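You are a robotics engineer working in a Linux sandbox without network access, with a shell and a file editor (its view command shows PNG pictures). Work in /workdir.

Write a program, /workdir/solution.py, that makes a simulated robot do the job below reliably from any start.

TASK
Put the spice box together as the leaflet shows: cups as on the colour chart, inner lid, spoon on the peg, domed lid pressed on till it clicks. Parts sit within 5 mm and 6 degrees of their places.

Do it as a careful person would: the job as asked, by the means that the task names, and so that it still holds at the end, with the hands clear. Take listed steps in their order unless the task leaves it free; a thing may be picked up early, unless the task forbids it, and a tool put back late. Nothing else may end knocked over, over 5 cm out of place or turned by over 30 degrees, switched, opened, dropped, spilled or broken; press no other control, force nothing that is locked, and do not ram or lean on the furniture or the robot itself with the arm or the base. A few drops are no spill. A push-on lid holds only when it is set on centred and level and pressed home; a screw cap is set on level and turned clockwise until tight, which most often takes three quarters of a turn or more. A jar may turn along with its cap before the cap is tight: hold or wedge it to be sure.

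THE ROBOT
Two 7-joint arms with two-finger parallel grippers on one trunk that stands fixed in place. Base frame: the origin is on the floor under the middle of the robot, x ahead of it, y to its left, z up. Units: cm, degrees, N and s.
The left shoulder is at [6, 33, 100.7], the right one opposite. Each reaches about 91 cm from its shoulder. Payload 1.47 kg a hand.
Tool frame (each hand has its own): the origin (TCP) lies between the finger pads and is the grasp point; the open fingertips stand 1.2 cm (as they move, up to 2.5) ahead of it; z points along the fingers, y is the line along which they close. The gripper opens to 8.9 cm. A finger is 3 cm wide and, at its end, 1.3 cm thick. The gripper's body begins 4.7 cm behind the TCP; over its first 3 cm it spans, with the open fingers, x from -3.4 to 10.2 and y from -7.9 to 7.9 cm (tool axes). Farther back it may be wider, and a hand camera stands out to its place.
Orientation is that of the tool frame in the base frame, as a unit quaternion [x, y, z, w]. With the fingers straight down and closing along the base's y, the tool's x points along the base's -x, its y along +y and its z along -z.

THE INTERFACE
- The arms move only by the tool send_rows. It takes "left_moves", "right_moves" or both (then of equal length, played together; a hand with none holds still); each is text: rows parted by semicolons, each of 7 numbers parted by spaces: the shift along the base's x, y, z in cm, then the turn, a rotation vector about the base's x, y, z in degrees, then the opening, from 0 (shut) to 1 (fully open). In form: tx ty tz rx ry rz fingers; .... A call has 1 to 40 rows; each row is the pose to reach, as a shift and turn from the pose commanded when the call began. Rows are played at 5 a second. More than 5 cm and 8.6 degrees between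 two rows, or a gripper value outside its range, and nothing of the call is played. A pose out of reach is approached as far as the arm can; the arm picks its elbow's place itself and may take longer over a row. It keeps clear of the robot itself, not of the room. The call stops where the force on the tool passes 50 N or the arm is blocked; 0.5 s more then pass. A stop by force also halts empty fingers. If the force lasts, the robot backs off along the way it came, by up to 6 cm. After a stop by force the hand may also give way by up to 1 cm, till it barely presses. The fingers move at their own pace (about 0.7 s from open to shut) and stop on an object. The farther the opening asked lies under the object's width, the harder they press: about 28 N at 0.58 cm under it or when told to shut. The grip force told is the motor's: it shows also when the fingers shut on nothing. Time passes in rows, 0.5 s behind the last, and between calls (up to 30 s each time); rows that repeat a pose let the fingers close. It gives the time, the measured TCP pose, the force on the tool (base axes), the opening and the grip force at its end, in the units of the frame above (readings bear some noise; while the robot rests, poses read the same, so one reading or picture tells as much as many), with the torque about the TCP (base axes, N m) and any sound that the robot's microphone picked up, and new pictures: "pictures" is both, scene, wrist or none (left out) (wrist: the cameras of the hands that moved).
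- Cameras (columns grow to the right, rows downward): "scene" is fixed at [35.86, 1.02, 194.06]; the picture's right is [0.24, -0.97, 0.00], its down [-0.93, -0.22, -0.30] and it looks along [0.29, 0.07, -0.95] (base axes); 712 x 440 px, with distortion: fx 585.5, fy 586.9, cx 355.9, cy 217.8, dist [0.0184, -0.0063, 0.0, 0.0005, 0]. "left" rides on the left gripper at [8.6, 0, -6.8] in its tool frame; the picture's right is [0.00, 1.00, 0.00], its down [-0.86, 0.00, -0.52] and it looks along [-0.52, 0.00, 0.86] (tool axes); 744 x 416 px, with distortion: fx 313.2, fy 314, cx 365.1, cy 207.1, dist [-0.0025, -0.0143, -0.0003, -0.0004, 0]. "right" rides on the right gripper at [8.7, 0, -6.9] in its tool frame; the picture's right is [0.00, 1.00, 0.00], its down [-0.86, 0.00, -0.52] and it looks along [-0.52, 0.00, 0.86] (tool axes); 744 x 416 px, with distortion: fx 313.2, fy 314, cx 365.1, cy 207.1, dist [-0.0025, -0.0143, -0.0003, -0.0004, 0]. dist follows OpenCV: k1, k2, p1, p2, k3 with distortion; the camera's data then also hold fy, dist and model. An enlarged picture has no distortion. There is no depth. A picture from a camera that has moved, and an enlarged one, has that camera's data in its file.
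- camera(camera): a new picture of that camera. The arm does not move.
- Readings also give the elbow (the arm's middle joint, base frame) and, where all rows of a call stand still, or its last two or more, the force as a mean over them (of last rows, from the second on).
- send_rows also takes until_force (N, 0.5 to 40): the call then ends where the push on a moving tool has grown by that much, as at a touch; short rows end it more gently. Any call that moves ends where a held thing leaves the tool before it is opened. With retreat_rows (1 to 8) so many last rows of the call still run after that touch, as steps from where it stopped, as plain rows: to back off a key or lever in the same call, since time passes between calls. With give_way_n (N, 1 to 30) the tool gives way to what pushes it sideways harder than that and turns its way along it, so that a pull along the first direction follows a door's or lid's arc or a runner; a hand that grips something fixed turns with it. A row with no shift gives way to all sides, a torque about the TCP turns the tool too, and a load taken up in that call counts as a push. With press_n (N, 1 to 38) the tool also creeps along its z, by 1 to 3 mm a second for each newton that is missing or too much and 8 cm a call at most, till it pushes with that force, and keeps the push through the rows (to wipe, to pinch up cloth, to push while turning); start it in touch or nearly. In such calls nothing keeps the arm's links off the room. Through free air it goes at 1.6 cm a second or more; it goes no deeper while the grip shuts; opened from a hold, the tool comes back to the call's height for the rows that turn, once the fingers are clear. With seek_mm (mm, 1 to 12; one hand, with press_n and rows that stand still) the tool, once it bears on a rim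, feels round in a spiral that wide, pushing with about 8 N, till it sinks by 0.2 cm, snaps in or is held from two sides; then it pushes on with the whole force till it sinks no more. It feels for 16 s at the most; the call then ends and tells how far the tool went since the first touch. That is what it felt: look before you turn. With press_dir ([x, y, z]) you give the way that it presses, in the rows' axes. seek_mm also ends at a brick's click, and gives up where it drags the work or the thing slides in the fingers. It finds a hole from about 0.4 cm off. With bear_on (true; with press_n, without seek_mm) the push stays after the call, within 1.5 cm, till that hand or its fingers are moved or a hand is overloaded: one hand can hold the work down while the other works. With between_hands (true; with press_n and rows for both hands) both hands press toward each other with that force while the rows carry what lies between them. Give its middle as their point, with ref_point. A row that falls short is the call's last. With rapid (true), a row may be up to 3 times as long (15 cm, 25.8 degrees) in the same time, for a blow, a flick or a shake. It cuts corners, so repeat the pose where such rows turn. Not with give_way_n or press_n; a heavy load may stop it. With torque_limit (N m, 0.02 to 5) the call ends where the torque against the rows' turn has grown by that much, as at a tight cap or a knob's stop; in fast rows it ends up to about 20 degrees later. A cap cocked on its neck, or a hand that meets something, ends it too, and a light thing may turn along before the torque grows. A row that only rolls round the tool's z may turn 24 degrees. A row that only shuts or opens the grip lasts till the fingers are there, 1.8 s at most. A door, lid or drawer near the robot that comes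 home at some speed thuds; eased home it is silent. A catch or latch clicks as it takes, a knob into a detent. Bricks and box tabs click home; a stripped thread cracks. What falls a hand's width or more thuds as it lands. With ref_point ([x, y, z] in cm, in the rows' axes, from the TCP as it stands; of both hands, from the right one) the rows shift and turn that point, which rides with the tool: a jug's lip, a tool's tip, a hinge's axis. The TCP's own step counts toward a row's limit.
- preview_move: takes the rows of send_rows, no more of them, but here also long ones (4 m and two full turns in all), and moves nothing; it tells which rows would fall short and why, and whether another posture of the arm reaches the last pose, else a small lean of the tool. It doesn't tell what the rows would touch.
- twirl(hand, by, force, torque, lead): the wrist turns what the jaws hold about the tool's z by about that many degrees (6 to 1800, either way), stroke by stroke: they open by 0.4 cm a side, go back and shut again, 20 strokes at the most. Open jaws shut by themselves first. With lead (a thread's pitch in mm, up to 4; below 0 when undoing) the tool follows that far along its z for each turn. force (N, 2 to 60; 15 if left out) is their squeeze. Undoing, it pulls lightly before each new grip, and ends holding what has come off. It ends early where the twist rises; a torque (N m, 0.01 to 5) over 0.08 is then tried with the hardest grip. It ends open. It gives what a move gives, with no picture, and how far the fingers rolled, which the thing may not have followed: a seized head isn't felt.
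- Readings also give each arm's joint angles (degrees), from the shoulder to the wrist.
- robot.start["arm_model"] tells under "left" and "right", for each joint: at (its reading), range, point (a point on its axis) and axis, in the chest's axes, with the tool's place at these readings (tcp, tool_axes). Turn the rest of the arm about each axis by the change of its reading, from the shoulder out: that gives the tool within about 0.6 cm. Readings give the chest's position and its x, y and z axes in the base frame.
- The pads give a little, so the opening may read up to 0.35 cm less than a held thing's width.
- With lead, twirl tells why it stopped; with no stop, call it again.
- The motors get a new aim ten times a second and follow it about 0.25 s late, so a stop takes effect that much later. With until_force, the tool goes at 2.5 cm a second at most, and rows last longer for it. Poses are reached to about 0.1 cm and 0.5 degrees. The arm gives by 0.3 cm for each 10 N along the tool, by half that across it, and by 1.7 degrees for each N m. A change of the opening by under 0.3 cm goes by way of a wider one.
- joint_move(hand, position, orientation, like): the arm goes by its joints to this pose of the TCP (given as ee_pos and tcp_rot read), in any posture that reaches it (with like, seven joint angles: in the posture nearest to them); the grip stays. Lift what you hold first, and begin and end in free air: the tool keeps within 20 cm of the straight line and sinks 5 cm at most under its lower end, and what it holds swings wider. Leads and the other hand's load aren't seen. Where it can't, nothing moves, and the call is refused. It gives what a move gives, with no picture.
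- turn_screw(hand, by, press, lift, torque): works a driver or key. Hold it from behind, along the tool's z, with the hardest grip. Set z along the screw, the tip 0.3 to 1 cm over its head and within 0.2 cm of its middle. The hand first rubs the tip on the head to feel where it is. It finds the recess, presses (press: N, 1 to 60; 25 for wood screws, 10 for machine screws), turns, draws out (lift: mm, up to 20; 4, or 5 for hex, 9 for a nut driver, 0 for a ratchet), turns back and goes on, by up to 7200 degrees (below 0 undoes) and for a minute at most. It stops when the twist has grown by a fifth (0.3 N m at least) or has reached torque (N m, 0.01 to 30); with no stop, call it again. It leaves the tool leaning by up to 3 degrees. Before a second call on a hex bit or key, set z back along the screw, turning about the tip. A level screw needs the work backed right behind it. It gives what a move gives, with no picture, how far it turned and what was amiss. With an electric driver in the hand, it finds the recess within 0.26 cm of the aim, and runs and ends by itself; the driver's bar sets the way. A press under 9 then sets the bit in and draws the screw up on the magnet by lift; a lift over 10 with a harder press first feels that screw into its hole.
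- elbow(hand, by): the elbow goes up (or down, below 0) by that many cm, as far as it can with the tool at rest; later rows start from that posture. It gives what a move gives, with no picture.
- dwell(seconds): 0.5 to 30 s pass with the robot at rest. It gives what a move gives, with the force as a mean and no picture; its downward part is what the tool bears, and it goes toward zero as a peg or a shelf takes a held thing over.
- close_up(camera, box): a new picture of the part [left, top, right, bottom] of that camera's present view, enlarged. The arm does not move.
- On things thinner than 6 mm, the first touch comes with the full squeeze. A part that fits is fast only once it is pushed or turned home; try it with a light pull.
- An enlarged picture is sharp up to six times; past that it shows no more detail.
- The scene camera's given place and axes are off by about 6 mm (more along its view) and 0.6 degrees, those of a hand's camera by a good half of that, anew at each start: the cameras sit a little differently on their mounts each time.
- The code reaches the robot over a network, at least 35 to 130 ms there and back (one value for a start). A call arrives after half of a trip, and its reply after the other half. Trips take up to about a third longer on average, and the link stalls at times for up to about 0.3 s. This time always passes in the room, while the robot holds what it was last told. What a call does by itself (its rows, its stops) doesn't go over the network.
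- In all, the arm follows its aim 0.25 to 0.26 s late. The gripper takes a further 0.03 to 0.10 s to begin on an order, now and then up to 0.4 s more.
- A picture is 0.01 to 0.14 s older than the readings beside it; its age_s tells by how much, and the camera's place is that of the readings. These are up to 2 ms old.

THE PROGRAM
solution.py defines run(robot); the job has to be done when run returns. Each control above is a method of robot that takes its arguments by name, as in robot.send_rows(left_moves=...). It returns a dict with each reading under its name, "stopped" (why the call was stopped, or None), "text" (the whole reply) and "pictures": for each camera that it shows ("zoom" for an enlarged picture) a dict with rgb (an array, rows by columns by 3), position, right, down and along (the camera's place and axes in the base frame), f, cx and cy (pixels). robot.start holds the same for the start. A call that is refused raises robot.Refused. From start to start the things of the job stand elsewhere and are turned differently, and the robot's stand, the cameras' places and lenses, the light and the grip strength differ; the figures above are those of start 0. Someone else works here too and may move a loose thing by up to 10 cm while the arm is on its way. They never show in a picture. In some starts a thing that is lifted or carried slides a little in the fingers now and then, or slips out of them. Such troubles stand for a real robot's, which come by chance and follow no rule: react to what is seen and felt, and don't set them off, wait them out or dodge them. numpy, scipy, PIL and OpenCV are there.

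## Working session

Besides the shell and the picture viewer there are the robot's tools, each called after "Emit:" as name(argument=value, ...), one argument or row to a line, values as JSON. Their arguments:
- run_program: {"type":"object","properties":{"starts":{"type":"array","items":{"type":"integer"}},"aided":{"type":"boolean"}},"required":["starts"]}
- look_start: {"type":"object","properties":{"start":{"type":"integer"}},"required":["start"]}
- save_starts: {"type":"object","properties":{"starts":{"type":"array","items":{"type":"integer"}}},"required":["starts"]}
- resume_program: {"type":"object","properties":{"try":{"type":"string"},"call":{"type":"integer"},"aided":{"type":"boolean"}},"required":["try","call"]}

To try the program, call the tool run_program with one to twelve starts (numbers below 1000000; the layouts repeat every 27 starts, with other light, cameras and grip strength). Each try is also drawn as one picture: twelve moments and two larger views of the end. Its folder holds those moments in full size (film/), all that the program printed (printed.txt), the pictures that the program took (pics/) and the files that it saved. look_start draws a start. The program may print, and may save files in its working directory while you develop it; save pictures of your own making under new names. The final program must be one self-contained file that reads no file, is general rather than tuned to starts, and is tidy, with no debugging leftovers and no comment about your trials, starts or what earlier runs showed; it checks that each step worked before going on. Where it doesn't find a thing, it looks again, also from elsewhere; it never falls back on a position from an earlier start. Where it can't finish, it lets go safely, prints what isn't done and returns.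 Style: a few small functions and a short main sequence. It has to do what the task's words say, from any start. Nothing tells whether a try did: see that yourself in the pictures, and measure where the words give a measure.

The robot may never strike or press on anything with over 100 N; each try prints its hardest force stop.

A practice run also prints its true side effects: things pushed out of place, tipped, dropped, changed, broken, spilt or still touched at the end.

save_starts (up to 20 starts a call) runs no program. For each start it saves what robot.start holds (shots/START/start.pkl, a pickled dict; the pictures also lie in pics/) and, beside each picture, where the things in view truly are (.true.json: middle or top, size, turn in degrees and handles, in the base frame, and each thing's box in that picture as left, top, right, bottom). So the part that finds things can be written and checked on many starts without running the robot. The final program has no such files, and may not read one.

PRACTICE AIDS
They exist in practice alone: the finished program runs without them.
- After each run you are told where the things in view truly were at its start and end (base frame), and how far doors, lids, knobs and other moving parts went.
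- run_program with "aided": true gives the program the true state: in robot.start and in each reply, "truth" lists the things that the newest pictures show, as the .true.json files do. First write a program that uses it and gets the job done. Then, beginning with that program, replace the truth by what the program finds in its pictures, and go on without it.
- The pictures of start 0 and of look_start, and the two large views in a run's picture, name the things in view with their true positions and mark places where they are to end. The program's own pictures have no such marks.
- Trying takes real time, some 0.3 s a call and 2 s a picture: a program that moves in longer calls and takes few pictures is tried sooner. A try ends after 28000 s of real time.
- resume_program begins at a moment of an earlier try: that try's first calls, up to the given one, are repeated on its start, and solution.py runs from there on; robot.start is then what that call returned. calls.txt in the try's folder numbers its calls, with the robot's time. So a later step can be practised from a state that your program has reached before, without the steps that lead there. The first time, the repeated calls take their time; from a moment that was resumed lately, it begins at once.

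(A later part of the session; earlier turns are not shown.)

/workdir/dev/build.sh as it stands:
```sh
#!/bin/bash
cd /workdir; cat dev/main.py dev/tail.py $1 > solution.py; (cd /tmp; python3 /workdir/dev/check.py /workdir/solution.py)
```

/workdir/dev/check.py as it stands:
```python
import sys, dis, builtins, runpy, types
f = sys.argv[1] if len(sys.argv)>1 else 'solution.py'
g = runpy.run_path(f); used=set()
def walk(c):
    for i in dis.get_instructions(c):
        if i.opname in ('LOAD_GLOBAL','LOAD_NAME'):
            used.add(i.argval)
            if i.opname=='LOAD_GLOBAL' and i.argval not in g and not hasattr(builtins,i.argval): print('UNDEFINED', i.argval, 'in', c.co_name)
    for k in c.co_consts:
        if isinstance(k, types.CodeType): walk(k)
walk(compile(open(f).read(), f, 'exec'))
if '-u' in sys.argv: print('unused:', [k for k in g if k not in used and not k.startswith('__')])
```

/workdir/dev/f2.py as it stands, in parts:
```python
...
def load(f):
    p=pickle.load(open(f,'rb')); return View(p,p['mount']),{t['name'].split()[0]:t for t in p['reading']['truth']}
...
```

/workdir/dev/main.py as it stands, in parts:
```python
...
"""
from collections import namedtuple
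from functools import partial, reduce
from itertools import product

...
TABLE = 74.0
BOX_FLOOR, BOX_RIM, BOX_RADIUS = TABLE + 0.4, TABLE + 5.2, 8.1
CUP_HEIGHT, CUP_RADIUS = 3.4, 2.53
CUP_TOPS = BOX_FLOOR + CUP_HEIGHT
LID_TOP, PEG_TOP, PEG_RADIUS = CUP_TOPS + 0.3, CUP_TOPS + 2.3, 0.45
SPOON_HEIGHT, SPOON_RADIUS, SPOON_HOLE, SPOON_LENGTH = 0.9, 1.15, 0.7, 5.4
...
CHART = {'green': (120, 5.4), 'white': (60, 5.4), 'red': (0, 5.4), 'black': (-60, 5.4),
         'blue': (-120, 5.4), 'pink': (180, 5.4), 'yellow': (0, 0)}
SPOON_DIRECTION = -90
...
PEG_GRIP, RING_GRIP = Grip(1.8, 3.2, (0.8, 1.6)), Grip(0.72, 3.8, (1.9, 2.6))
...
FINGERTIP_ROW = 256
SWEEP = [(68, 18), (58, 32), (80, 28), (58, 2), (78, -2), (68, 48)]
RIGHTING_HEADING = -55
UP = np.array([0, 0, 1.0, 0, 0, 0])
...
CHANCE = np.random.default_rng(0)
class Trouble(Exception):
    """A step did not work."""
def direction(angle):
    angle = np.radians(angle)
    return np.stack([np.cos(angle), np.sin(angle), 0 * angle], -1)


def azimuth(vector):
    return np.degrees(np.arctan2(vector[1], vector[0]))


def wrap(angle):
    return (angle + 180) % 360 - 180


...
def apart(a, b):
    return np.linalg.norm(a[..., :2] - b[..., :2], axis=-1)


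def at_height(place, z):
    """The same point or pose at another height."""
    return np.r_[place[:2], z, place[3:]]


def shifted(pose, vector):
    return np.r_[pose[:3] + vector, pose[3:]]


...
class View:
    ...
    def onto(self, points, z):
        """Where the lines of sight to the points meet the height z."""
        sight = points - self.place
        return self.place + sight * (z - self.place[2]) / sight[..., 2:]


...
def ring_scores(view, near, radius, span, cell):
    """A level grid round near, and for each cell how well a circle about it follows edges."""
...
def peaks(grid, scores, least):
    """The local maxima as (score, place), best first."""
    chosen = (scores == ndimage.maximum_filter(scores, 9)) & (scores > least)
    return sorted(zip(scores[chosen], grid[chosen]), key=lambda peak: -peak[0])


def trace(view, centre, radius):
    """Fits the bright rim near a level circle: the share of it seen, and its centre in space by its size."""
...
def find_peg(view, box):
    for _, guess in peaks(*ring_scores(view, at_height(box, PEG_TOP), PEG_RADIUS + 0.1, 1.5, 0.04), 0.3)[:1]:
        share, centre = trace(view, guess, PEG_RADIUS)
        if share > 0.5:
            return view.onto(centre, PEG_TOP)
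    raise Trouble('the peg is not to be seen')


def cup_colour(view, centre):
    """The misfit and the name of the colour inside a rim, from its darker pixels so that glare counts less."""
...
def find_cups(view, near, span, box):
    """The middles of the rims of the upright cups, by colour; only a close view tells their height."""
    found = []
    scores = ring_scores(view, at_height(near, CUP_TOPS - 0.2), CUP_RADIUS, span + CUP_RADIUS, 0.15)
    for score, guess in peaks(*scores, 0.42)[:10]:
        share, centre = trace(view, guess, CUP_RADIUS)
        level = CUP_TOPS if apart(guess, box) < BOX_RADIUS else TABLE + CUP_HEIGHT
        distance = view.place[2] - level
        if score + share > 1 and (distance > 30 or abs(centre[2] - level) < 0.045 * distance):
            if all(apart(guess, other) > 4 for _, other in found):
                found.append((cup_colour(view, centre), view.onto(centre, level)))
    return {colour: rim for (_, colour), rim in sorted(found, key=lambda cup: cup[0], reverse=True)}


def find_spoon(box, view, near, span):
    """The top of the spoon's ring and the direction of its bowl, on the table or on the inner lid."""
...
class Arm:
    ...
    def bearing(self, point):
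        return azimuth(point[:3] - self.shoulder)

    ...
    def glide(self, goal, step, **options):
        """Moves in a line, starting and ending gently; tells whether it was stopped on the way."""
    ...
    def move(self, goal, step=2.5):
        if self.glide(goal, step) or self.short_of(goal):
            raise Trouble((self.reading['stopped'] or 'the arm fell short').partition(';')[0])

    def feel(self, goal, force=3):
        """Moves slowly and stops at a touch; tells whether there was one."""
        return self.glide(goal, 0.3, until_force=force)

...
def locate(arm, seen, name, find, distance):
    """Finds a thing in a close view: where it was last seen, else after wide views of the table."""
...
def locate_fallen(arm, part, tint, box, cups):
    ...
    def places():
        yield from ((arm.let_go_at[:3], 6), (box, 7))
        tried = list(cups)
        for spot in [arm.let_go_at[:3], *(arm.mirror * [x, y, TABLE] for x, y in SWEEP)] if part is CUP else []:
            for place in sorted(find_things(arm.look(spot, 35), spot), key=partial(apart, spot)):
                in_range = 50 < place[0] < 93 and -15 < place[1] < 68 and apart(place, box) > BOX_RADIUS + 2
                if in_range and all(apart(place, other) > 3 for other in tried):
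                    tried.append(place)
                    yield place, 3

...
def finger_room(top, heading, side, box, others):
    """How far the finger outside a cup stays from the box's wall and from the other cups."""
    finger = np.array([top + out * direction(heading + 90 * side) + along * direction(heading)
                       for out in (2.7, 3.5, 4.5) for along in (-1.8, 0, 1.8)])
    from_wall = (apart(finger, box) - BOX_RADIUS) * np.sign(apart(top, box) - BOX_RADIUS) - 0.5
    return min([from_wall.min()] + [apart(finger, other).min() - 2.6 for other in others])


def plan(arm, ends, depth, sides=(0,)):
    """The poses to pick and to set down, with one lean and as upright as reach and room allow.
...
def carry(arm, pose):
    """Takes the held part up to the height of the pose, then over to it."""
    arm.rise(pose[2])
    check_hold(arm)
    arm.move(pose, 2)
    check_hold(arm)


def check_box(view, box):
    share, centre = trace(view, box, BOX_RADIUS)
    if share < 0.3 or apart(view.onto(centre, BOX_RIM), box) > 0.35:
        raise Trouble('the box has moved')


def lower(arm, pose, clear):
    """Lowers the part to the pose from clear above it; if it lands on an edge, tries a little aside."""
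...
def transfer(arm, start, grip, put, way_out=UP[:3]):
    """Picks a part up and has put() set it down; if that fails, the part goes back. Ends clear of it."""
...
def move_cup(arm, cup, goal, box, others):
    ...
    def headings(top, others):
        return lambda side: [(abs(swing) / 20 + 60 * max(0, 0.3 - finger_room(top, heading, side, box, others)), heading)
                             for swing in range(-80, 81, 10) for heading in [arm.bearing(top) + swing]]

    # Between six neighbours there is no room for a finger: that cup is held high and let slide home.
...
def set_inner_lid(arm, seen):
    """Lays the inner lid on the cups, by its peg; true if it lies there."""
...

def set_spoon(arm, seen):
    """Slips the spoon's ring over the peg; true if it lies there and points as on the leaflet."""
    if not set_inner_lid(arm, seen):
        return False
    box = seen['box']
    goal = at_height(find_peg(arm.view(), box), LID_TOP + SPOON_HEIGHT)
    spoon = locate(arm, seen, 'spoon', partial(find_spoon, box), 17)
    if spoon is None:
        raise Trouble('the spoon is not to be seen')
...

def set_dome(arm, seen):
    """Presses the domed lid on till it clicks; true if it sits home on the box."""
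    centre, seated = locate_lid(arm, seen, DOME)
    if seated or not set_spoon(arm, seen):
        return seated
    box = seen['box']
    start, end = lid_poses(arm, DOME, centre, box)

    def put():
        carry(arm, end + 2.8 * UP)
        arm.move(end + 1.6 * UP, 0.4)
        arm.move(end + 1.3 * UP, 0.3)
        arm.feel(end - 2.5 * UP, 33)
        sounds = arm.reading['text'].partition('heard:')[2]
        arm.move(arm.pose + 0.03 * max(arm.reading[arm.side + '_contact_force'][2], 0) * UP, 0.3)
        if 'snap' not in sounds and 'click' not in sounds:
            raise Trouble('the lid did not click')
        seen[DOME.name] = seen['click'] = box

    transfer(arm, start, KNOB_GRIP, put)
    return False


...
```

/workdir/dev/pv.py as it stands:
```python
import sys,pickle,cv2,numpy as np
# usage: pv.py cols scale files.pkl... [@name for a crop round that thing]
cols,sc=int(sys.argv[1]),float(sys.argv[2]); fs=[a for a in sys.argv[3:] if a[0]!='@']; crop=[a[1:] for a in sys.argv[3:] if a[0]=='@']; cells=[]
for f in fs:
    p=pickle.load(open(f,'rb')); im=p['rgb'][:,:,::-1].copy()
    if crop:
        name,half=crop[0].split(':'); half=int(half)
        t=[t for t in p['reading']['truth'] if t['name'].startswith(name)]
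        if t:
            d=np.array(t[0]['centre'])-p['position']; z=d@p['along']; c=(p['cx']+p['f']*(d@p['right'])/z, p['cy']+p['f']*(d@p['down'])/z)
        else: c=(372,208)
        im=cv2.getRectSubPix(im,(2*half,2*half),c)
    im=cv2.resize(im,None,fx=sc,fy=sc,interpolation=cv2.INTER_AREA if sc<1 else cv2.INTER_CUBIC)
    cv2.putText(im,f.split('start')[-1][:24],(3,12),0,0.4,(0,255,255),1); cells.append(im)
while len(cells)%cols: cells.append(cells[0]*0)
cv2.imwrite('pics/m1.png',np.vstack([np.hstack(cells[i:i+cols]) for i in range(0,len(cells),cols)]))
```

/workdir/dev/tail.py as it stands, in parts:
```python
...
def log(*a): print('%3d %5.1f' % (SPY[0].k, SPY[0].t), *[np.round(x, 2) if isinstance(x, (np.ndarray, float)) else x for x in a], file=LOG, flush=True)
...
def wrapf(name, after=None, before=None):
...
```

```bash
cd /workdir && for d in runs/02[12478]_*; do awk -v d=${d:5} '/located/&&!/box/&&!/NOT/{last=$4" "$5} /SABOTAGE/{sab=$1} /TROUBLE (carry|lower)|slipped/{ if ($1!=sab) print d, last, $1, $4, $5,$6,$7,$8}' $d/log.txt; done | cut -c1-100; echo; sed -n '/SABOTAGE/,$p' runs/028_start256/log.txt | head -24 | cut -c1-200; sed -n '/SABOTAGE/,$p' runs/028_start257/log.txt | head -24 | cut -c1-200
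```

```text
021_start209 black cup 110 carry the part slipped out
021_start209 yellow cup 194 carry the part slipped out
021_start209 inner lid 344 carry stopped in row 7
021_start212 red cup 97 carry stopped in row 9
022_start204  1 carry the part slipped out
024_start230 black cup 102 carry the part slipped out
024_start235 yellow cup 159 carry the part slipped out
024_start235 yellow cup 172 carry the part slipped out
027_start252 inner lid 353 carry the part slipped out
027_start252 spoon [ 550 carry the part slipped out
027_start253 inner lid 378 lower the part does not
027_start255 pink cup 280 carry the part slipped out
027_start255 pink cup 294 carry stopped in row 13
028_start260 black [80.63 213 lower the part does not
028_start261 inner lid 316 carry the part slipped out

119 192.7 SABOTAGE move_cup [68.52  2.12 84.38] w 0.01
124 199.2 TILTED black spice cup [70.2, 3.1, 79.6] 30 -146.0
124 199.2 located box [64.87  3.26 79.2 ] err [-0.03  0.16]
125 199.2 in box black [2.26 4.62] white [-0.13  0.02] green [ 0.04 -0.02]
127 201.4 located black [69.39  3.94 77.8 ] err [-0.81  0.84]
127 201.4 plan [ 67.6    2.67  78.5  -54.63   0.     0.  ] [ 65.37  -1.45  78.5  -89.21   0.     0.  ]
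129 206.3   touch 3 [0.01 0.03 0.91] F [0.2, 0.5, 0.5] [-0.04, -0.03, 0.02]
130 207.7   touch 3 [ 0.09 -0.07  3.06] F [-0.5, -0.4, 0.7] [0.01, -0.01, 0.01]
130 207.7 TROUBLE pick something is in the way of the fingers
136 217.6 located box [64.85  3.27 79.2 ] err [-0.05  0.17]
137 217.6 in box black [1.99 5.46] white [-0.13  0.02] green [ 0.03 -0.02]
139 219.9 located black [68.96  3.82 77.8 ] err [-0.84  0.52]
139 219.9 plan [ 67.7    2.02  78.5  -34.87   0.     0.  ] [ 65.35  -1.44  78.5  -89.21   0.     0.  ]
141 224.5   touch 3 [0.05 0.02 0.87] F [0.3, 0.1, 1.3] [0.02, 0.0, 0.01]
142 226.0   touch 3 [0.01 0.02 3.03] F [0.3, -0.2, 0.3] [0.02, -0.02, -0.03]
142 226.0 TROUBLE pick something is in the way of the fingers
148 235.9 located box [64.86  3.28 79.2 ] err [-0.04  0.18]
149 235.9 in box black [1.49 4.97] green [ 0.04 -0.04] white [-0.22  0.05]
151 238.1 located black [68.82  4.16 77.8 ] err [-0.68  0.76]
151 238.1 plan [ 67.28   2.6   78.5  -44.65   0.     0.  ] [ 65.37  -1.43  78.5  -89.19   0.     0.  ]
153 243.1   touch 3 [0.04 0.05 0.94] F [0.2, 0.0, 0.9] [-0.01, -0.02, -0.01]
154 244.4   touch 3 [0.08 0.   3.08] F [0.3, 0.6, 0.8] [0.04, -0.04, 0.01]
154 244.4 TROUBLE pick something is in the way of the fingers
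160 255.7 located box [64.87  3.28 79.2 ] err [-0.03  0.18]
 86 142.4 SABOTAGE move_cup [70.43 15.32 84.33] w 0.0
 91 148.0 TILTED red spice cup [74.0, 17.1, 76.9] 53 -78.0
 91 148.0 located box [69.37  3.69 79.2 ] err [ 0.07 -0.11]
 92 148.0 in box white [ 0.12 -0.19] green [ 0.03 -0.15]
106 172.7 NOT located red
112 181.4 fallen red near [70.43 15.32] 6 score 1.98 [73.99 17.06 77.1 ] tilt 53 az -9 err [-0.01 -0.04  0.2 ] true tilt 53
116 191.2 located box [69.37  3.71 79.2 ] err [ 0.07 -0.09]
117 191.2 in box white [ 0.11 -0.22] green [ 0.01 -0.17]
119 194.0 located red [74.25 17.02 77.4 ] err [ 0.25 -0.08]
119 194.0 plan [ 73.52  14.99  78.3  -13.17   9.     0.  ] [ 73.7    1.83  78.7  -23.07   9.     0.  ]
121 197.7   touch 3 [ 0.16 -0.03  2.06] F [-1.1, 0.3, 0.7] [0.0, -0.01, 0.0]
122 199.3   touch 3 [ 0.06 -0.06  4.26] F [0.4, 0.4, 0.5] [0.01, 0.0, -0.02]
122 199.3 TROUBLE pick something is in the way of the fingers
127 204.7 located box [69.38  3.69 79.2 ] err [ 0.08 -0.11]
128 204.7 in box white [ 0.1  -0.19] green [ 0.01 -0.16]
130 207.4 located red [74.23 17.01 77.4 ] err [ 0.23 -0.09]
130 207.4 plan [ 73.49  14.97  78.3  -13.19   9.     0.  ] [ 73.7    1.81  78.7  -23.08   9.     0.  ]
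132 211.5   touch 3 [-0.07  0.01  2.03] F [-0.3, 0.4, -0.5] [-0.01, 0.0, -0.02]
133 212.9   touch 3 [-0.08  0.01  4.23] F [0.0, 0.5, 1.6] [0.0, 0.01, 0.01]
133 212.9 TROUBLE pick something is in the way of the fingers
139 223.9 located box [69.39  3.71 79.2 ] err [ 0.09 -0.09]
140 223.9 in box white [ 0.1 -0.2] green [ 0.01 -0.18]
142 226.7 located red [74.24 17.07 77.4 ] err [ 0.24 -0.13]
142 226.7 plan [ 73.51  15.03  78.3  -13.14   9.     0.  ] [ 73.72   1.83  78.7  -23.07   9.     0.  ]
```

```bash
cd /workdir && cat > dev/g8.py <<'E'
import sys,warnings,re; sys.path.insert(0,'dev'); warnings.simplefilter('ignore')
from f2 import *
R=pickle.load(open('dev/cands.pkl','rb'))
for k in CHART:
    t=np.array([[r['sc'],r['share'],abs(r['dz'])] for r in R if r['true']==k and not r['far'] and r['off']<3]); print(k,len(t),np.percentile(t,[0,2,10,50,100],axis=0).T)
for f in sorted(glob.glob('runs/028_start25[67]/p1[12]*set_cups*.pkl')+glob.glob('runs/028_start257/p09*set_cups*.pkl')+glob.glob('runs/027_start252/p07*set_cups*.pkl')+glob.glob('runs/027_start252/p1[456]*set_cups*.pkl')):
    view,T=load(f); near=view.onto(view.place+view.axes[2],79.2)
    if view.place[2]>107: continue
    for k in CHART:
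        if k in T and 5<T[k]['tilt']<80:
            c=np.array(T[k]['centre'])
            for sc,g in peaks(*ring_scores(view, at_height(c, CUP_TOPS - 0.2), CUP_RADIUS, 3 + CUP_RADIUS, 0.15),0.42)[:3]:
                sh,p=trace(view,g,CUP_RADIUS)
                if cup_colour(view,p)[1]==k: print(f[9:30],k,T[k]['tilt'],'off %.1f sc %.2f share %.2f dz %.3f'%(apart(near,c),sc,sh,(p[2]-77.6)/(view.place[2]-77.6)))
E
python3 dev/g8.py; sed -n 205,216p <(awk '$1>=195 && $1<=235' runs/028_start260/log.txt | cut -c1-170; seq 300) >/dev/null;  awk '$1>=165 && $1<=250' runs/028_start260/log.txt | cut -c1-170; grep -h "  off" runs/028_start260/log.txt | tail -3 | cut -c1-200; grep -B3 "fell short" runs/028_start260/log.txt | head -8 | cut -c1-200
```

```text
green 51 [[0.8  0.8  0.81 0.84 0.88]
 [0.87 0.88 0.95 1.   1.  ]
 [0.   0.   0.   0.   0.01]]
white 47 [[0.67 0.68 0.71 0.75 0.84]
 [0.74 0.9  0.94 0.98 1.  ]
 [0.   0.   0.   0.   0.01]]
red 36 [[0.43 0.49 0.83 0.87 0.89]
 [0.42 0.43 1.   1.   1.  ]
 [0.   0.   0.   0.   0.07]]
black 32 [[0.77 0.77 0.79 0.84 0.87]
 [1.   1.   1.   1.   1.  ]
 [0.   0.   0.   0.   0.01]]
blue 27 [[0.83 0.83 0.84 0.88 0.91]
 [1.   1.   1.   1.   1.  ]
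 [0.   0.   0.   0.   0.01]]
pink 32 [[0.81 0.81 0.83 0.87 0.89]
 [0.97 0.98 0.99 1.   1.  ]
 [0.   0.   0.   0.   0.01]]
yellow 62 [[0.73 0.76 0.8  0.85 0.93]
 [0.54 0.55 0.81 0.96 1.  ]
 [0.   0.   0.   0.   0.11]]
start252/p072_set_cup white 22 off 6.0 sc 0.67 share 0.41 dz 0.013
start252/p073_set_cup white 22 off 6.0 sc 0.69 share 0.38 dz 0.001
start252/p079_set_cup white 22 off 0.8 sc 0.61 share 0.39 dz 0.019
start256/p124_set_cup black 30 off 5.4 sc 0.68 share 0.34 dz 0.048
start256/p125_set_cup black 30 off 5.4 sc 0.68 share 0.34 dz 0.044
start256/p127_set_cup black 30 off 0.3 sc 0.50 share 0.55 dz 0.017
start256/p127_set_cup black 30 off 0.3 sc 0.45 share 0.40 dz 0.025
start256/p127_set_cup black 30 off 0.3 sc 0.43 share 0.29 dz -0.001
start257/p110_set_cup red 53 off 10.3 sc 0.44 share 0.36 dz 0.020
start257/p114_set_cup red 53 off 0.3 sc 0.60 share 0.44 dz -0.012
start257/p114_set_cup red 53 off 0.3 sc 0.43 share 0.36 dz -0.051
start257/p119_set_cup red 53 off 0.3 sc 0.61 share 0.47 dz -0.010
166 297.3 located black [80.63 26.6  77.4 ] err [ 0.03 -0.2 ]
166 297.3 plan [80.57 28.77 78.3  -4.9   9.    0.  ] [69.16  3.33 78.7  34.13  9.    0.  ]
170 305.9 picked [ 0.05  0.09 -0.04 -0.05 -0.16 -0.08] w 0.93 f 28.0
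174 314.0 SABOTAGE move_cup [72.97 11.84 84.31] w 0.88
177 316.9 TILTED black spice cup [70.8, 1.9, 80.9] 12 -33.0
177 316.9 check_box 0.77 [ 0.03 -0.05]
177 316.9 inhand black [ 0.47 -0.09 -0.86] tilt 12 yaw 14.85 lean 9 w 0.88
177 316.9 held 0.46 [0.13 0.12 0.17]
180 321.8   touch 2.5 [ 0.03 -0.05  3.44] F [0.6, -0.9, -0.3] [-0.02, -0.02, -0.04]
184 327.5   touch 2.5 [ 0.02 -0.09  3.47] F [0.3, -0.1, 0.5] [0.05, -0.06, 0.04]
188 334.4   touch 2.5 [0.05 0.04 0.94] F [-1.0, 0.7, 0.6] [-0.01, 0.0, 0.0]
192 340.8   touch 2.5 [-0.08 -0.01  3.46] F [-0.1, -0.3, 0.5] [0.01, 0.0, 0.01]
196 347.7   touch 2.5 [-0.07 -0.04  2.94] F [-0.3, 0.2, -0.4] [-0.01, -0.01, 0.03]
200 354.1   touch 2.5 [ 0.04 -0.05  3.49] F [-0.6, 0.6, -0.3] [-0.02, -0.05, -0.02]
204 361.2   touch 2.5 [ 0.06 -0.01  0.93] F [-0.6, 0.3, 0.1] [-0.03, 0.03, 0.04]
208 367.8   touch 2.5 [ 0.04 -0.02  2.97] F [0.2, -0.5, -0.4] [-0.01, -0.01, 0.04]
212 373.5   touch 2.5 [0.01 0.   3.44] F [1.0, -0.8, 1.6] [-0.02, 0.0, 0.01]
213 374.8 TROUBLE lower the part does not go in
216 383.8   touch 3 [0.01 0.02 1.81] F [-0.4, -0.2, 0.8] [0.0, 0.0, 0.02]
221 391.4 located box [68.02  6.22 79.2 ] err [ 0.02 -0.08]
222 391.4 in box red [-0.05  0.01] white [-0.07 -0.03] green [ 0.03 -0.24]
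224 395.1 located black [80.8  26.66 77.4 ] err [-0.   -0.14]
224 395.1 plan [80.36 28.78 78.3   5.15  9.    0.  ] [69.31  3.18 78.7  34.07  9.    0.  ]
228 403.8 picked [ 0.   -0.07  0.04 -0.21  0.07 -0.05] w 0.89 f 27.9
231 409.4 check_box 0.78 [-0.   -0.08]
231 409.4 inhand black [-0.08 -0.23  0.02] tilt 1 yaw -0.12 lean 8 w 0.89
231 409.4 held 0.62 [-0.01 -0.05  0.16]
234 416.2 lowered [ 0.   -0.02 -0.09 -0.12 -0.03 -0.1 ]
236 418.9   touch 2 [ 0.02 -0.02  0.33] F [-0.2, 0.1, -0.1] [-0.02, 0.0, 0.0]
240 425.5 located box [68.1   6.08 79.2 ] err [-0.   -0.12]
241 425.5 in box red [-0.05  0.04] white [-0.1  -0.01] black [-0.12  0.07] green [ 0.   -0.26]
243 430.3 located blue [54.83 40.88 77.4 ] err [ 0.03 -0.12]
243 430.3 plan [54.48 43.05 78.1   9.17  0.    0.  ] [ 66.08   3.5   78.5  -18.01   0.     0.  ]
247 438.7 picked [-0.04 -0.02  0.05 -0.22  0.15  0.45] w 0.83 f 27.7
250 445.6 check_box 0.57 [-0.02 -0.04]
250 445.6 inhand blue [-0.04 -0.05  0.01] tilt 0 yaw -0.99 lean 0 w 0.83
250 445.6 held 0.74 [ 0.02 -0.07 -0.  ]
366 651.6 located inner lid [67.91  6.18 78.1 ] err [-0.09 -0.02]
368 653.1 located box [68.07  6.15 79.2 ] err [-0.03  0.05]
369 653.1 peg [-0.22  0.06  0.9 ] err [-0.15  0.01]
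386 701.0 TROUBLE locate the arm fell short
390 711.6 located inner lid [67.87  6.18 78.1 ] err [-0.13 -0.02]
392 713.0 located box [68.05  6.13 79.2 ] err [-0.05  0.03]
393 713.0 peg [-0.2   0.06  0.9 ] err [-0.14 -0.02]
408 752.5 TROUBLE locate the arm fell short
```

```bash
cd /workdir && sed -n 368,388p runs/028_start260/calls.txt | cut -c1-150; python3 - <<'E'
import sys,warnings; sys.path.insert(0,'dev'); warnings.simplefilter('ignore')
from f2 import *
for f in sorted(glob.glob('runs/028_start260/p3[78]*.pkl')):
    v,T=load(f); near=v.onto(v.place+v.axes[2],79.2); print(f[-22:],near,v.place,find_spoon(np.array([68.07,6.15,79.2]),v,near,30 if v.place[2]>107 else 13),T.get('spice',{}).get('tilt'))
E
python3 dev/pv.py 2 0.85 runs/028_start260/p37[2-7]*.pkl runs/028_start260/p38[0-5]*.pkl
```

```text
368 653.2 s camera
369 653.7 s camera
370 656.2 s send_rows
371 656.4 s camera
372 660.7 s send_rows
373 660.9 s camera
374 666.9 s send_rows
375 667.1 s camera
376 674.0 s send_rows
377 674.1 s camera
378 679.3 s send_rows
379 679.5 s camera
380 685.2 s send_rows
381 685.4 s camera
382 690.8 s send_rows
383 690.9 s camera
384 695.1 s send_rows
385 695.3 s camera
386 701.0 s send_rows
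387 702.7 s send_rows
388 705.8 s joint_move
260/p371_set_spoon.pkl [ 61.29 -13.23  79.2 ] [ 63.51 -12.35  96.29] None 86
260/p373_set_spoon.pkl [ 67.96 -18.51  79.2 ] [ 70.02 -17.68 114.5 ] [ 51.22 -53.36  74.9   62.18] 86
260/p375_set_spoon.pkl [36.89  6.59 79.2 ] [39.85 10.57 95.83] None 86
260/p377_set_spoon.pkl [ 57.87 -32.29  79.2 ] [ 67.12 -32.   113.37] [ 63.71  -0.2   79.   -71.94] 86
260/p379_set_spoon.pkl [63.64 -0.42 79.2 ] [63.87 -0.21 96.45] None 86
260/p381_set_spoon.pkl [ 80.01 -28.36  79.2 ] [ 80.51 -28.17 114.65] None 86
260/p383_set_spoon.pkl [58.24 -2.25 79.2 ] [ 61.43   0.06 114.22] None 86
260/p385_set_spoon.pkl [77.91  1.6  79.2 ] [ 78.64   2.03 114.48] [102.6  -32.24  74.9  134.06] 86
```

View /workdir/pics/m1.png

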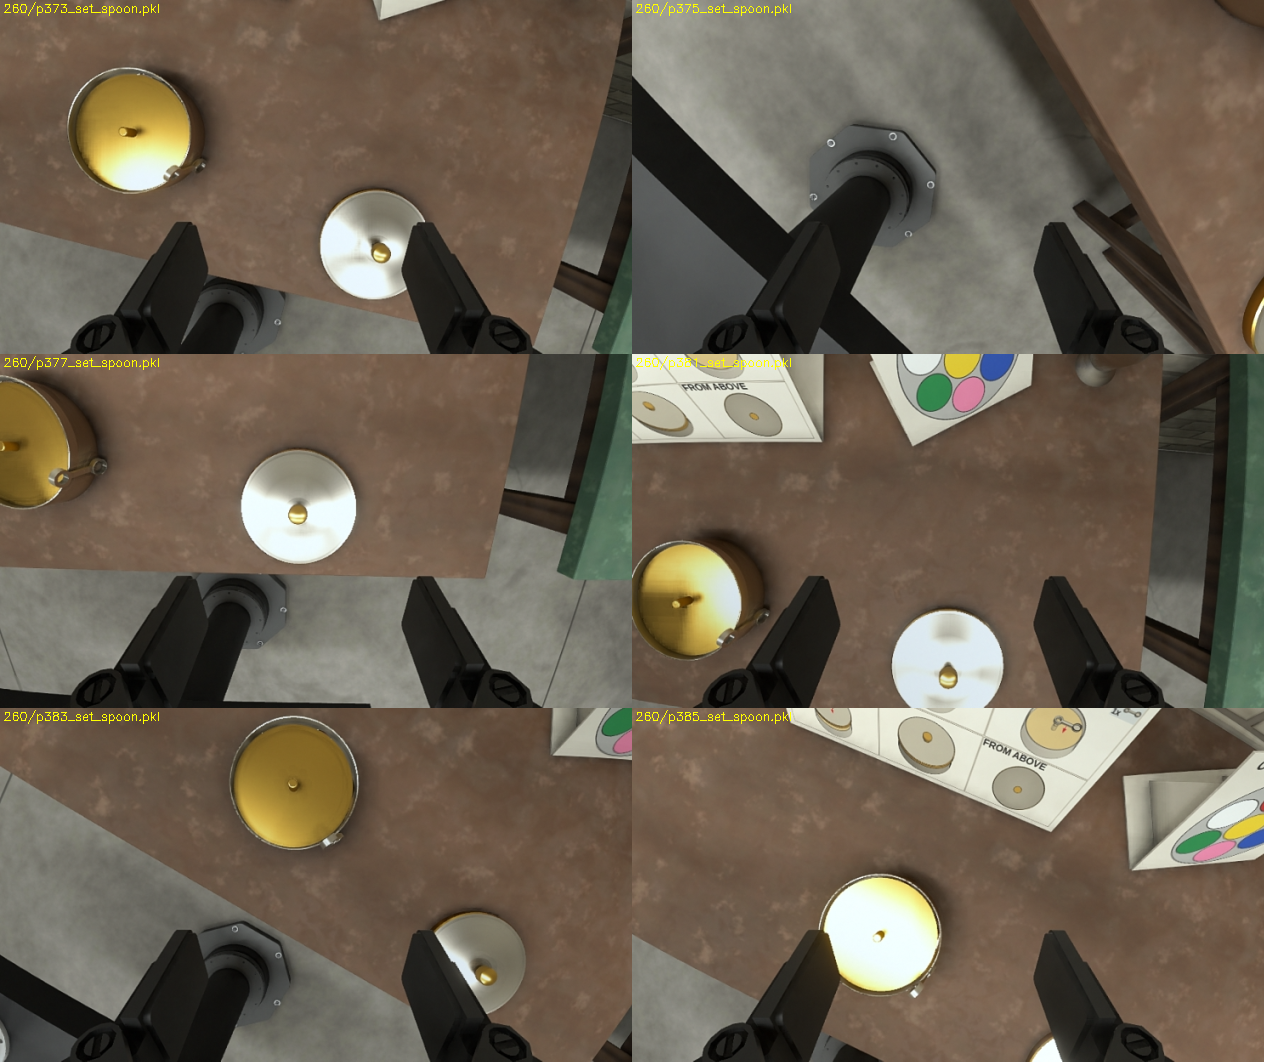

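```bash
cd /workdir && python3 - <<'E'
import sys,warnings; sys.path.insert(0,'dev'); warnings.simplefilter('ignore')
from f2 import *
import re
for d in sorted(glob.glob('runs/02[78]_*')):
    L=[l for l in open(d+'/log.txt') if 'SABOTAGE set_spoon' in l]
    if not L: continue
    k=int(L[0].split()[0]); last=None
    print(d,L[0].strip()[10:])
    for f in sorted(glob.glob(d+'/p*.pkl')):
        if int(f.split('/p')[-1][:3])>k:
            T={t['name'].split()[0]:t for t in pickle.load(open(f,'rb'))['reading']['truth']}
            if 'spice' in T and 'round' in T:
                t=T['spice']; s=(t['centre'],t['tilt'],t['yaw'])
                if s!=last: print('   ',f.split('/p')[-1][:3],s,'r %.1f'%apart(np.array(t['centre']),np.array(T['round']['centre'])))
                last=s
E
```

```text
runs/027_start250 SABOTAGE set_spoon [63.82 -1.1  83.7 ] w 0.0
    514 ([63.8, -5.5, 77.2], 56, -74.0) r 10.1
    557 ([62.0, -5.6, 74.5], 0, -32.0) r 10.4
runs/027_start252 SABOTAGE set_spoon [70.42  3.41 83.89] w 0.01
    441 ([69.7, -0.1, 79.2], 10, -88.0) r 7.1
    465 ([72.6, 3.3, 81.9], 10, -88.0) r 3.0
    472 ([72.7, 3.4, 78.6], 0, -89.0) r 2.9
    577 ([73.0, 3.6, 78.6], 0, -89.0) r 2.9
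runs/027_start253 SABOTAGE set_spoon [67.23  1.82 83.99] w 0.0
    429 ([62.2, -3.2, 75.1], 69, 8.0) r 10.5
runs/027_start255 SABOTAGE set_spoon [66.14  6.74 83.91] w 0.01
    398 ([65.1, 2.2, 79.2], 9, -90.0) r 4.9
    426 ([66.2, 4.3, 82.0], 9, -90.0) r 2.6
    433 ([66.2, 4.2, 78.6], 0, -89.0) r 2.7
    526 ([66.3, 4.3, 78.6], 0, -89.0) r 2.7
runs/028_start258 SABOTAGE set_spoon [65.16  2.09 83.92] w 0.0
    357 ([62.8, 1.2, 74.4], 179, -62.0) r 10.1
runs/028_start259 SABOTAGE set_spoon [67.58  2.04 84.03] w 0.01
    447 ([65.8, -3.1, 74.5], 0, 141.0) r 9.0
runs/028_start260 SABOTAGE set_spoon [66.83  3.16 83.84] w 0.02
    366 ([64.8, -1.8, 77.7], 86, -34.0) r 8.6
runs/028_start261 SABOTAGE set_spoon [68.34  4.84 83.96] w 0.02
    393 ([66.1, -2.4, 74.5], 0, 172.0) r 10.3
```

```bash
cd /workdir && cat > dev/g9.py <<'E'
import sys,warnings,re; sys.path.insert(0,'dev'); warnings.simplefilter('ignore')
from f2 import *
class R: start={}
arm=Arm(R,'right')
for box in ([72,6.5],[66,4]):
  goal=np.r_[box,79.0]
  for xy in ([60,-10],[72,-10],[78,-6],[58,2]):
    out=[]
    for yaw in range(-180,180,20):
        spoon=np.r_[xy,74.9,yaw]; ok=[]
        holds=sorted((160,180,200,-20,0,20),key=lambda a:max(abs(wrap(yaw+a-arm.bearing(spoon))),abs(wrap(-90+a-arm.bearing(goal)))))
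        for hold in holds:
            ends = [(spoon[:3], lambda side: [(0, wrap(spoon[3] + hold))]),(goal, lambda side: [(0, wrap(SPOON_DIRECTION + hold))])]
            try: ok.append(int(plan(arm,ends,lambda l:0.72)[0][4]))
            except Trouble: ok.append(None)
        out.append(str(ok[0]) if ok[0] is not None else 'alt' if any(o is not None for o in ok) else '-')
    print(box,xy,*[o.rjust(3) for o in out])
E
python3 dev/g9.py
```

```text
[72, 6.5] [60, -10]  21  21  21  21  21  21  21  21 alt alt alt alt alt alt alt alt  33  33
[72, 6.5] [72, -10]  21  21  21  21  21  21  21   -   -   -   -   -   -   -   - alt  33  33
[72, 6.5] [78, -6]  21  21  21  21  21  33   -   -   -   -   -   -   -   -   -   -  33  33
[72, 6.5] [58, 2]  21  21  21  21  21  21  21  21 alt alt alt   -   -   - alt alt  33  33
[66, 4] [60, -10]   3   3   3   3   3   3   3   3 alt alt alt alt alt alt   3   3   3   3
[66, 4] [72, -10]   3   3   3   3   3   3   3   3 alt alt   - alt alt   3   3   3   3   3
[66, 4] [78, -6]  18  15  15  15  18  33   -   -   -   -   -   -   -   -   -  33  33  18
[66, 4] [58, 2]   3   3   3   3   3   3   3   3 alt alt alt alt alt alt   3   3   3   3
```

```bash
cd /workdir && python3 - <<'E'
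s=open('dev/main.py').read()
def rep(a,b):
    global s
    assert s.count(a)==1,(s.count(a),a)
    s=s.replace(a,b)
rep("from collections import namedtuple\n","from collections import namedtuple\nfrom contextlib import suppress\n")
rep('''    """The local maxima as (score, place), best first."""
    chosen = (scores == ndimage.maximum_filter(scores, 9)) & (scores > least)
''','''    """The local maxima over the working area as (score, place), best first."""
    in_area = (abs(grid[..., :2] - AREA_MIDDLE) < AREA_SPAN).all(-1)
    chosen = (scores == ndimage.maximum_filter(scores, 9)) & (scores > least) & in_area
''')
rep("SWEEP = [","AREA_MIDDLE, AREA_SPAN = (70.5, 8), (22, 62)\nSWEEP = [")
rep('''                in_range = 50 < place[0] < 93 and -15 < place[1] < 68 and apart(place, box) > BOX_RADIUS + 2
                if in_range and all(apart(place, other) > 3 for other in tried):
''','''                on_cups_side = place[1] > -15 and apart(place, box) > BOX_RADIUS + 2
                if on_cups_side and all(apart(place, other) > 3 for other in tried):
''')
rep('''        if score + share > 1 and (distance > 30 or abs(centre[2] - level) < 0.045 * distance):
            if all(apart(guess, other) > 4 for _, other in found):
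                found.append((cup_colour(view, centre), view.onto(centre, level)))
''','''        stands = score + share > 1.2 and abs(centre[2] - level) < 0.045 * distance
        if (stands or distance > 30 and score + share > 1) and all(apart(guess, other) > 4 for _, other in found):
            found.append((cup_colour(view, centre), view.onto(centre, level)))
''')
rep('''        return lambda side: [(abs(swing) / 20 + 60 * max(0, 0.3 - finger_room(top, heading, side, box, others)), heading)
                             for swing in range(-80, 81, 10) for heading in [arm.bearing(top) + swing]]
''','''        return lambda side: [(abs(swing) / 20 + 60 * max(0, 0.3 - finger_room(top, aim, side, box, others)), aim)
                             for swing in range(-80, 81, 10) for aim in [arm.bearing(top) + swing]]
''')
a=s.index("def set_spoon"); b=s.index("def set_dome")
s=s[:a]+'''def brush_off(arm, place, box):
    """Pushes what lies or leans against the box's wall at this place away along it, with shut fingers."""
    angle = azimuth(place[:3] - box) + CHANCE.uniform(-15, 15)
    outward, along = direction(angle + np.array([0, 90]))
    beside = np.r_[at_height(box + (BOX_RADIUS + 2) * outward, TABLE + 2.8), (angle + 60) % 180 - 60, 0, 0]
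    arm.opening = 0
    arm.move(shifted(beside, 8 * (UP[:3] - along)))
    arm.feel(shifted(beside, -8 * along))
    arm.glide(shifted(beside, 7 * along), 1, until_force=8)


def spoon_poses(arm, spoon, goals):
    """The first goal in reach, and the poses for it; the handle passes between the fingers or nearly."""
    for goal in goals:
        ends = [(spoon[:3], spoon[3]), (goal, SPOON_DIRECTION)]
        swings = {hold: max(abs(wrap(yaw + hold - arm.bearing(top))) for top, yaw in ends)
                  for hold in (160, 180, 200, -20, 0, 20)}
        for hold in sorted((hold for hold in swings if swings[hold] < 125), key=swings.get):
            with suppress(Trouble):
                headings = [(top, lambda side, yaw=yaw: [(0, wrap(yaw + hold))]) for top, yaw in ends]
                return goal, *plan(arm, headings, lambda lean: RING_GRIP.depth)
    raise Trouble('out of reach')


def set_spoon(arm, seen):
    """Slips the spoon's ring over the peg; true if it lies there and points as on the leaflet."""
    if not set_inner_lid(arm, seen):
        return False
    box = seen['box']
    peg = at_height(find_peg(arm.view(), box), LID_TOP + SPOON_HEIGHT)
    spoon = locate(arm, seen, 'spoon', partial(find_spoon, box), 17)
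    if spoon is None or BOX_RADIUS < apart(spoon, box) < BOX_RADIUS + 4:
        place = arm.let_go_at if spoon is None else spoon
        if 2 < apart(place, box) < BOX_RADIUS + 6:
            brush_off(arm, place, box)
        raise Trouble('the spoon does not lie free')
    if apart(spoon, peg) < 0.4 and abs(wrap(spoon[3] - SPOON_DIRECTION)) < 3:
        return True
    # A spoon that points the wrong way for the arm is first turned on the table.
    goal, start, end = spoon_poses(arm, spoon, [peg, seen.setdefault('spoon at first', spoon[:3])])

    def put():
        carry(arm, end + (peg[2] - goal[2] + 2.9) * UP)
        if goal is peg:
            check_box(arm.view(), box)
        lower(arm, end - 0.1 * UP, 2.5)
        seen['spoon'] = goal

    transfer(arm, start, RING_GRIP, put)
    return False


'''+s[b:]
open('dev/main.py','w').write(s)
E
dev/build.sh dev/sab.py; awk 'length>120{print FILENAME": "FNR": "length}' dev/main.py; python3 - <<'E'
import glob,json,numpy as np
P={}
for f in glob.glob('/workdir/shots/*/pics/*scene*.true.json'):
    d=json.load(open(f)); d=d if isinstance(d,list) else d.get('things',d)
    for t in d: P.setdefault(t['name'],[]).append(t['centre'][:2]+[t['yaw']])
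for k,v in P.items(): print(k,len(v),np.min(v,0),np.max(v,0))
E
```

```text
round spice box 40 [  64.3    2.9 -111. ] [ 72.5   7.2 -64. ]
yellow spice cup 40 [  55.1    9.9 -117. ] [ 80.1  22.4 -68. ]
red spice cup 40 [  66.2   17.9 -108. ] [ 77.  31. -60.]
white spice cup 40 [  54.6   27.9 -123. ] [ 68.9  30.3 -60. ]
green spice cup 40 [  53.6    9.5 -115. ] [ 59.9  24.4 -59. ]
pink spice cup 40 [  56.6   29.  -125. ] [ 78.8  41.9 -58. ]
blue spice cup 40 [  54.4   37.3 -122. ] [ 72.5  43.5 -55. ]
black spice cup 40 [  75.4   15.5 -122. ] [ 90.3  30.8 -52. ]
brass inner lid 40 [  77.1  -21.9 -111. ] [ 84.  -13.9 -70. ]
spice spoon 40 [  52.5  -15.5 -123. ] [ 68.7  -3.2 -57. ]
domed lid 40 [ 59.5 -34.5 -96. ] [ 67.2 -26.2 -83. ]
```

```bash
cd /workdir && sed -i 's/(70.5, 8), (22, 62)/(71, 8), (23, 62)/' dev/main.py && cat >> dev/tail.py <<'E'
wrapf('brush_off', lambda r, arm, place, box: log('brushed', place[:3], arm.pose))
E
dev/build.sh dev/sab.py
```

```text
(no output)
```

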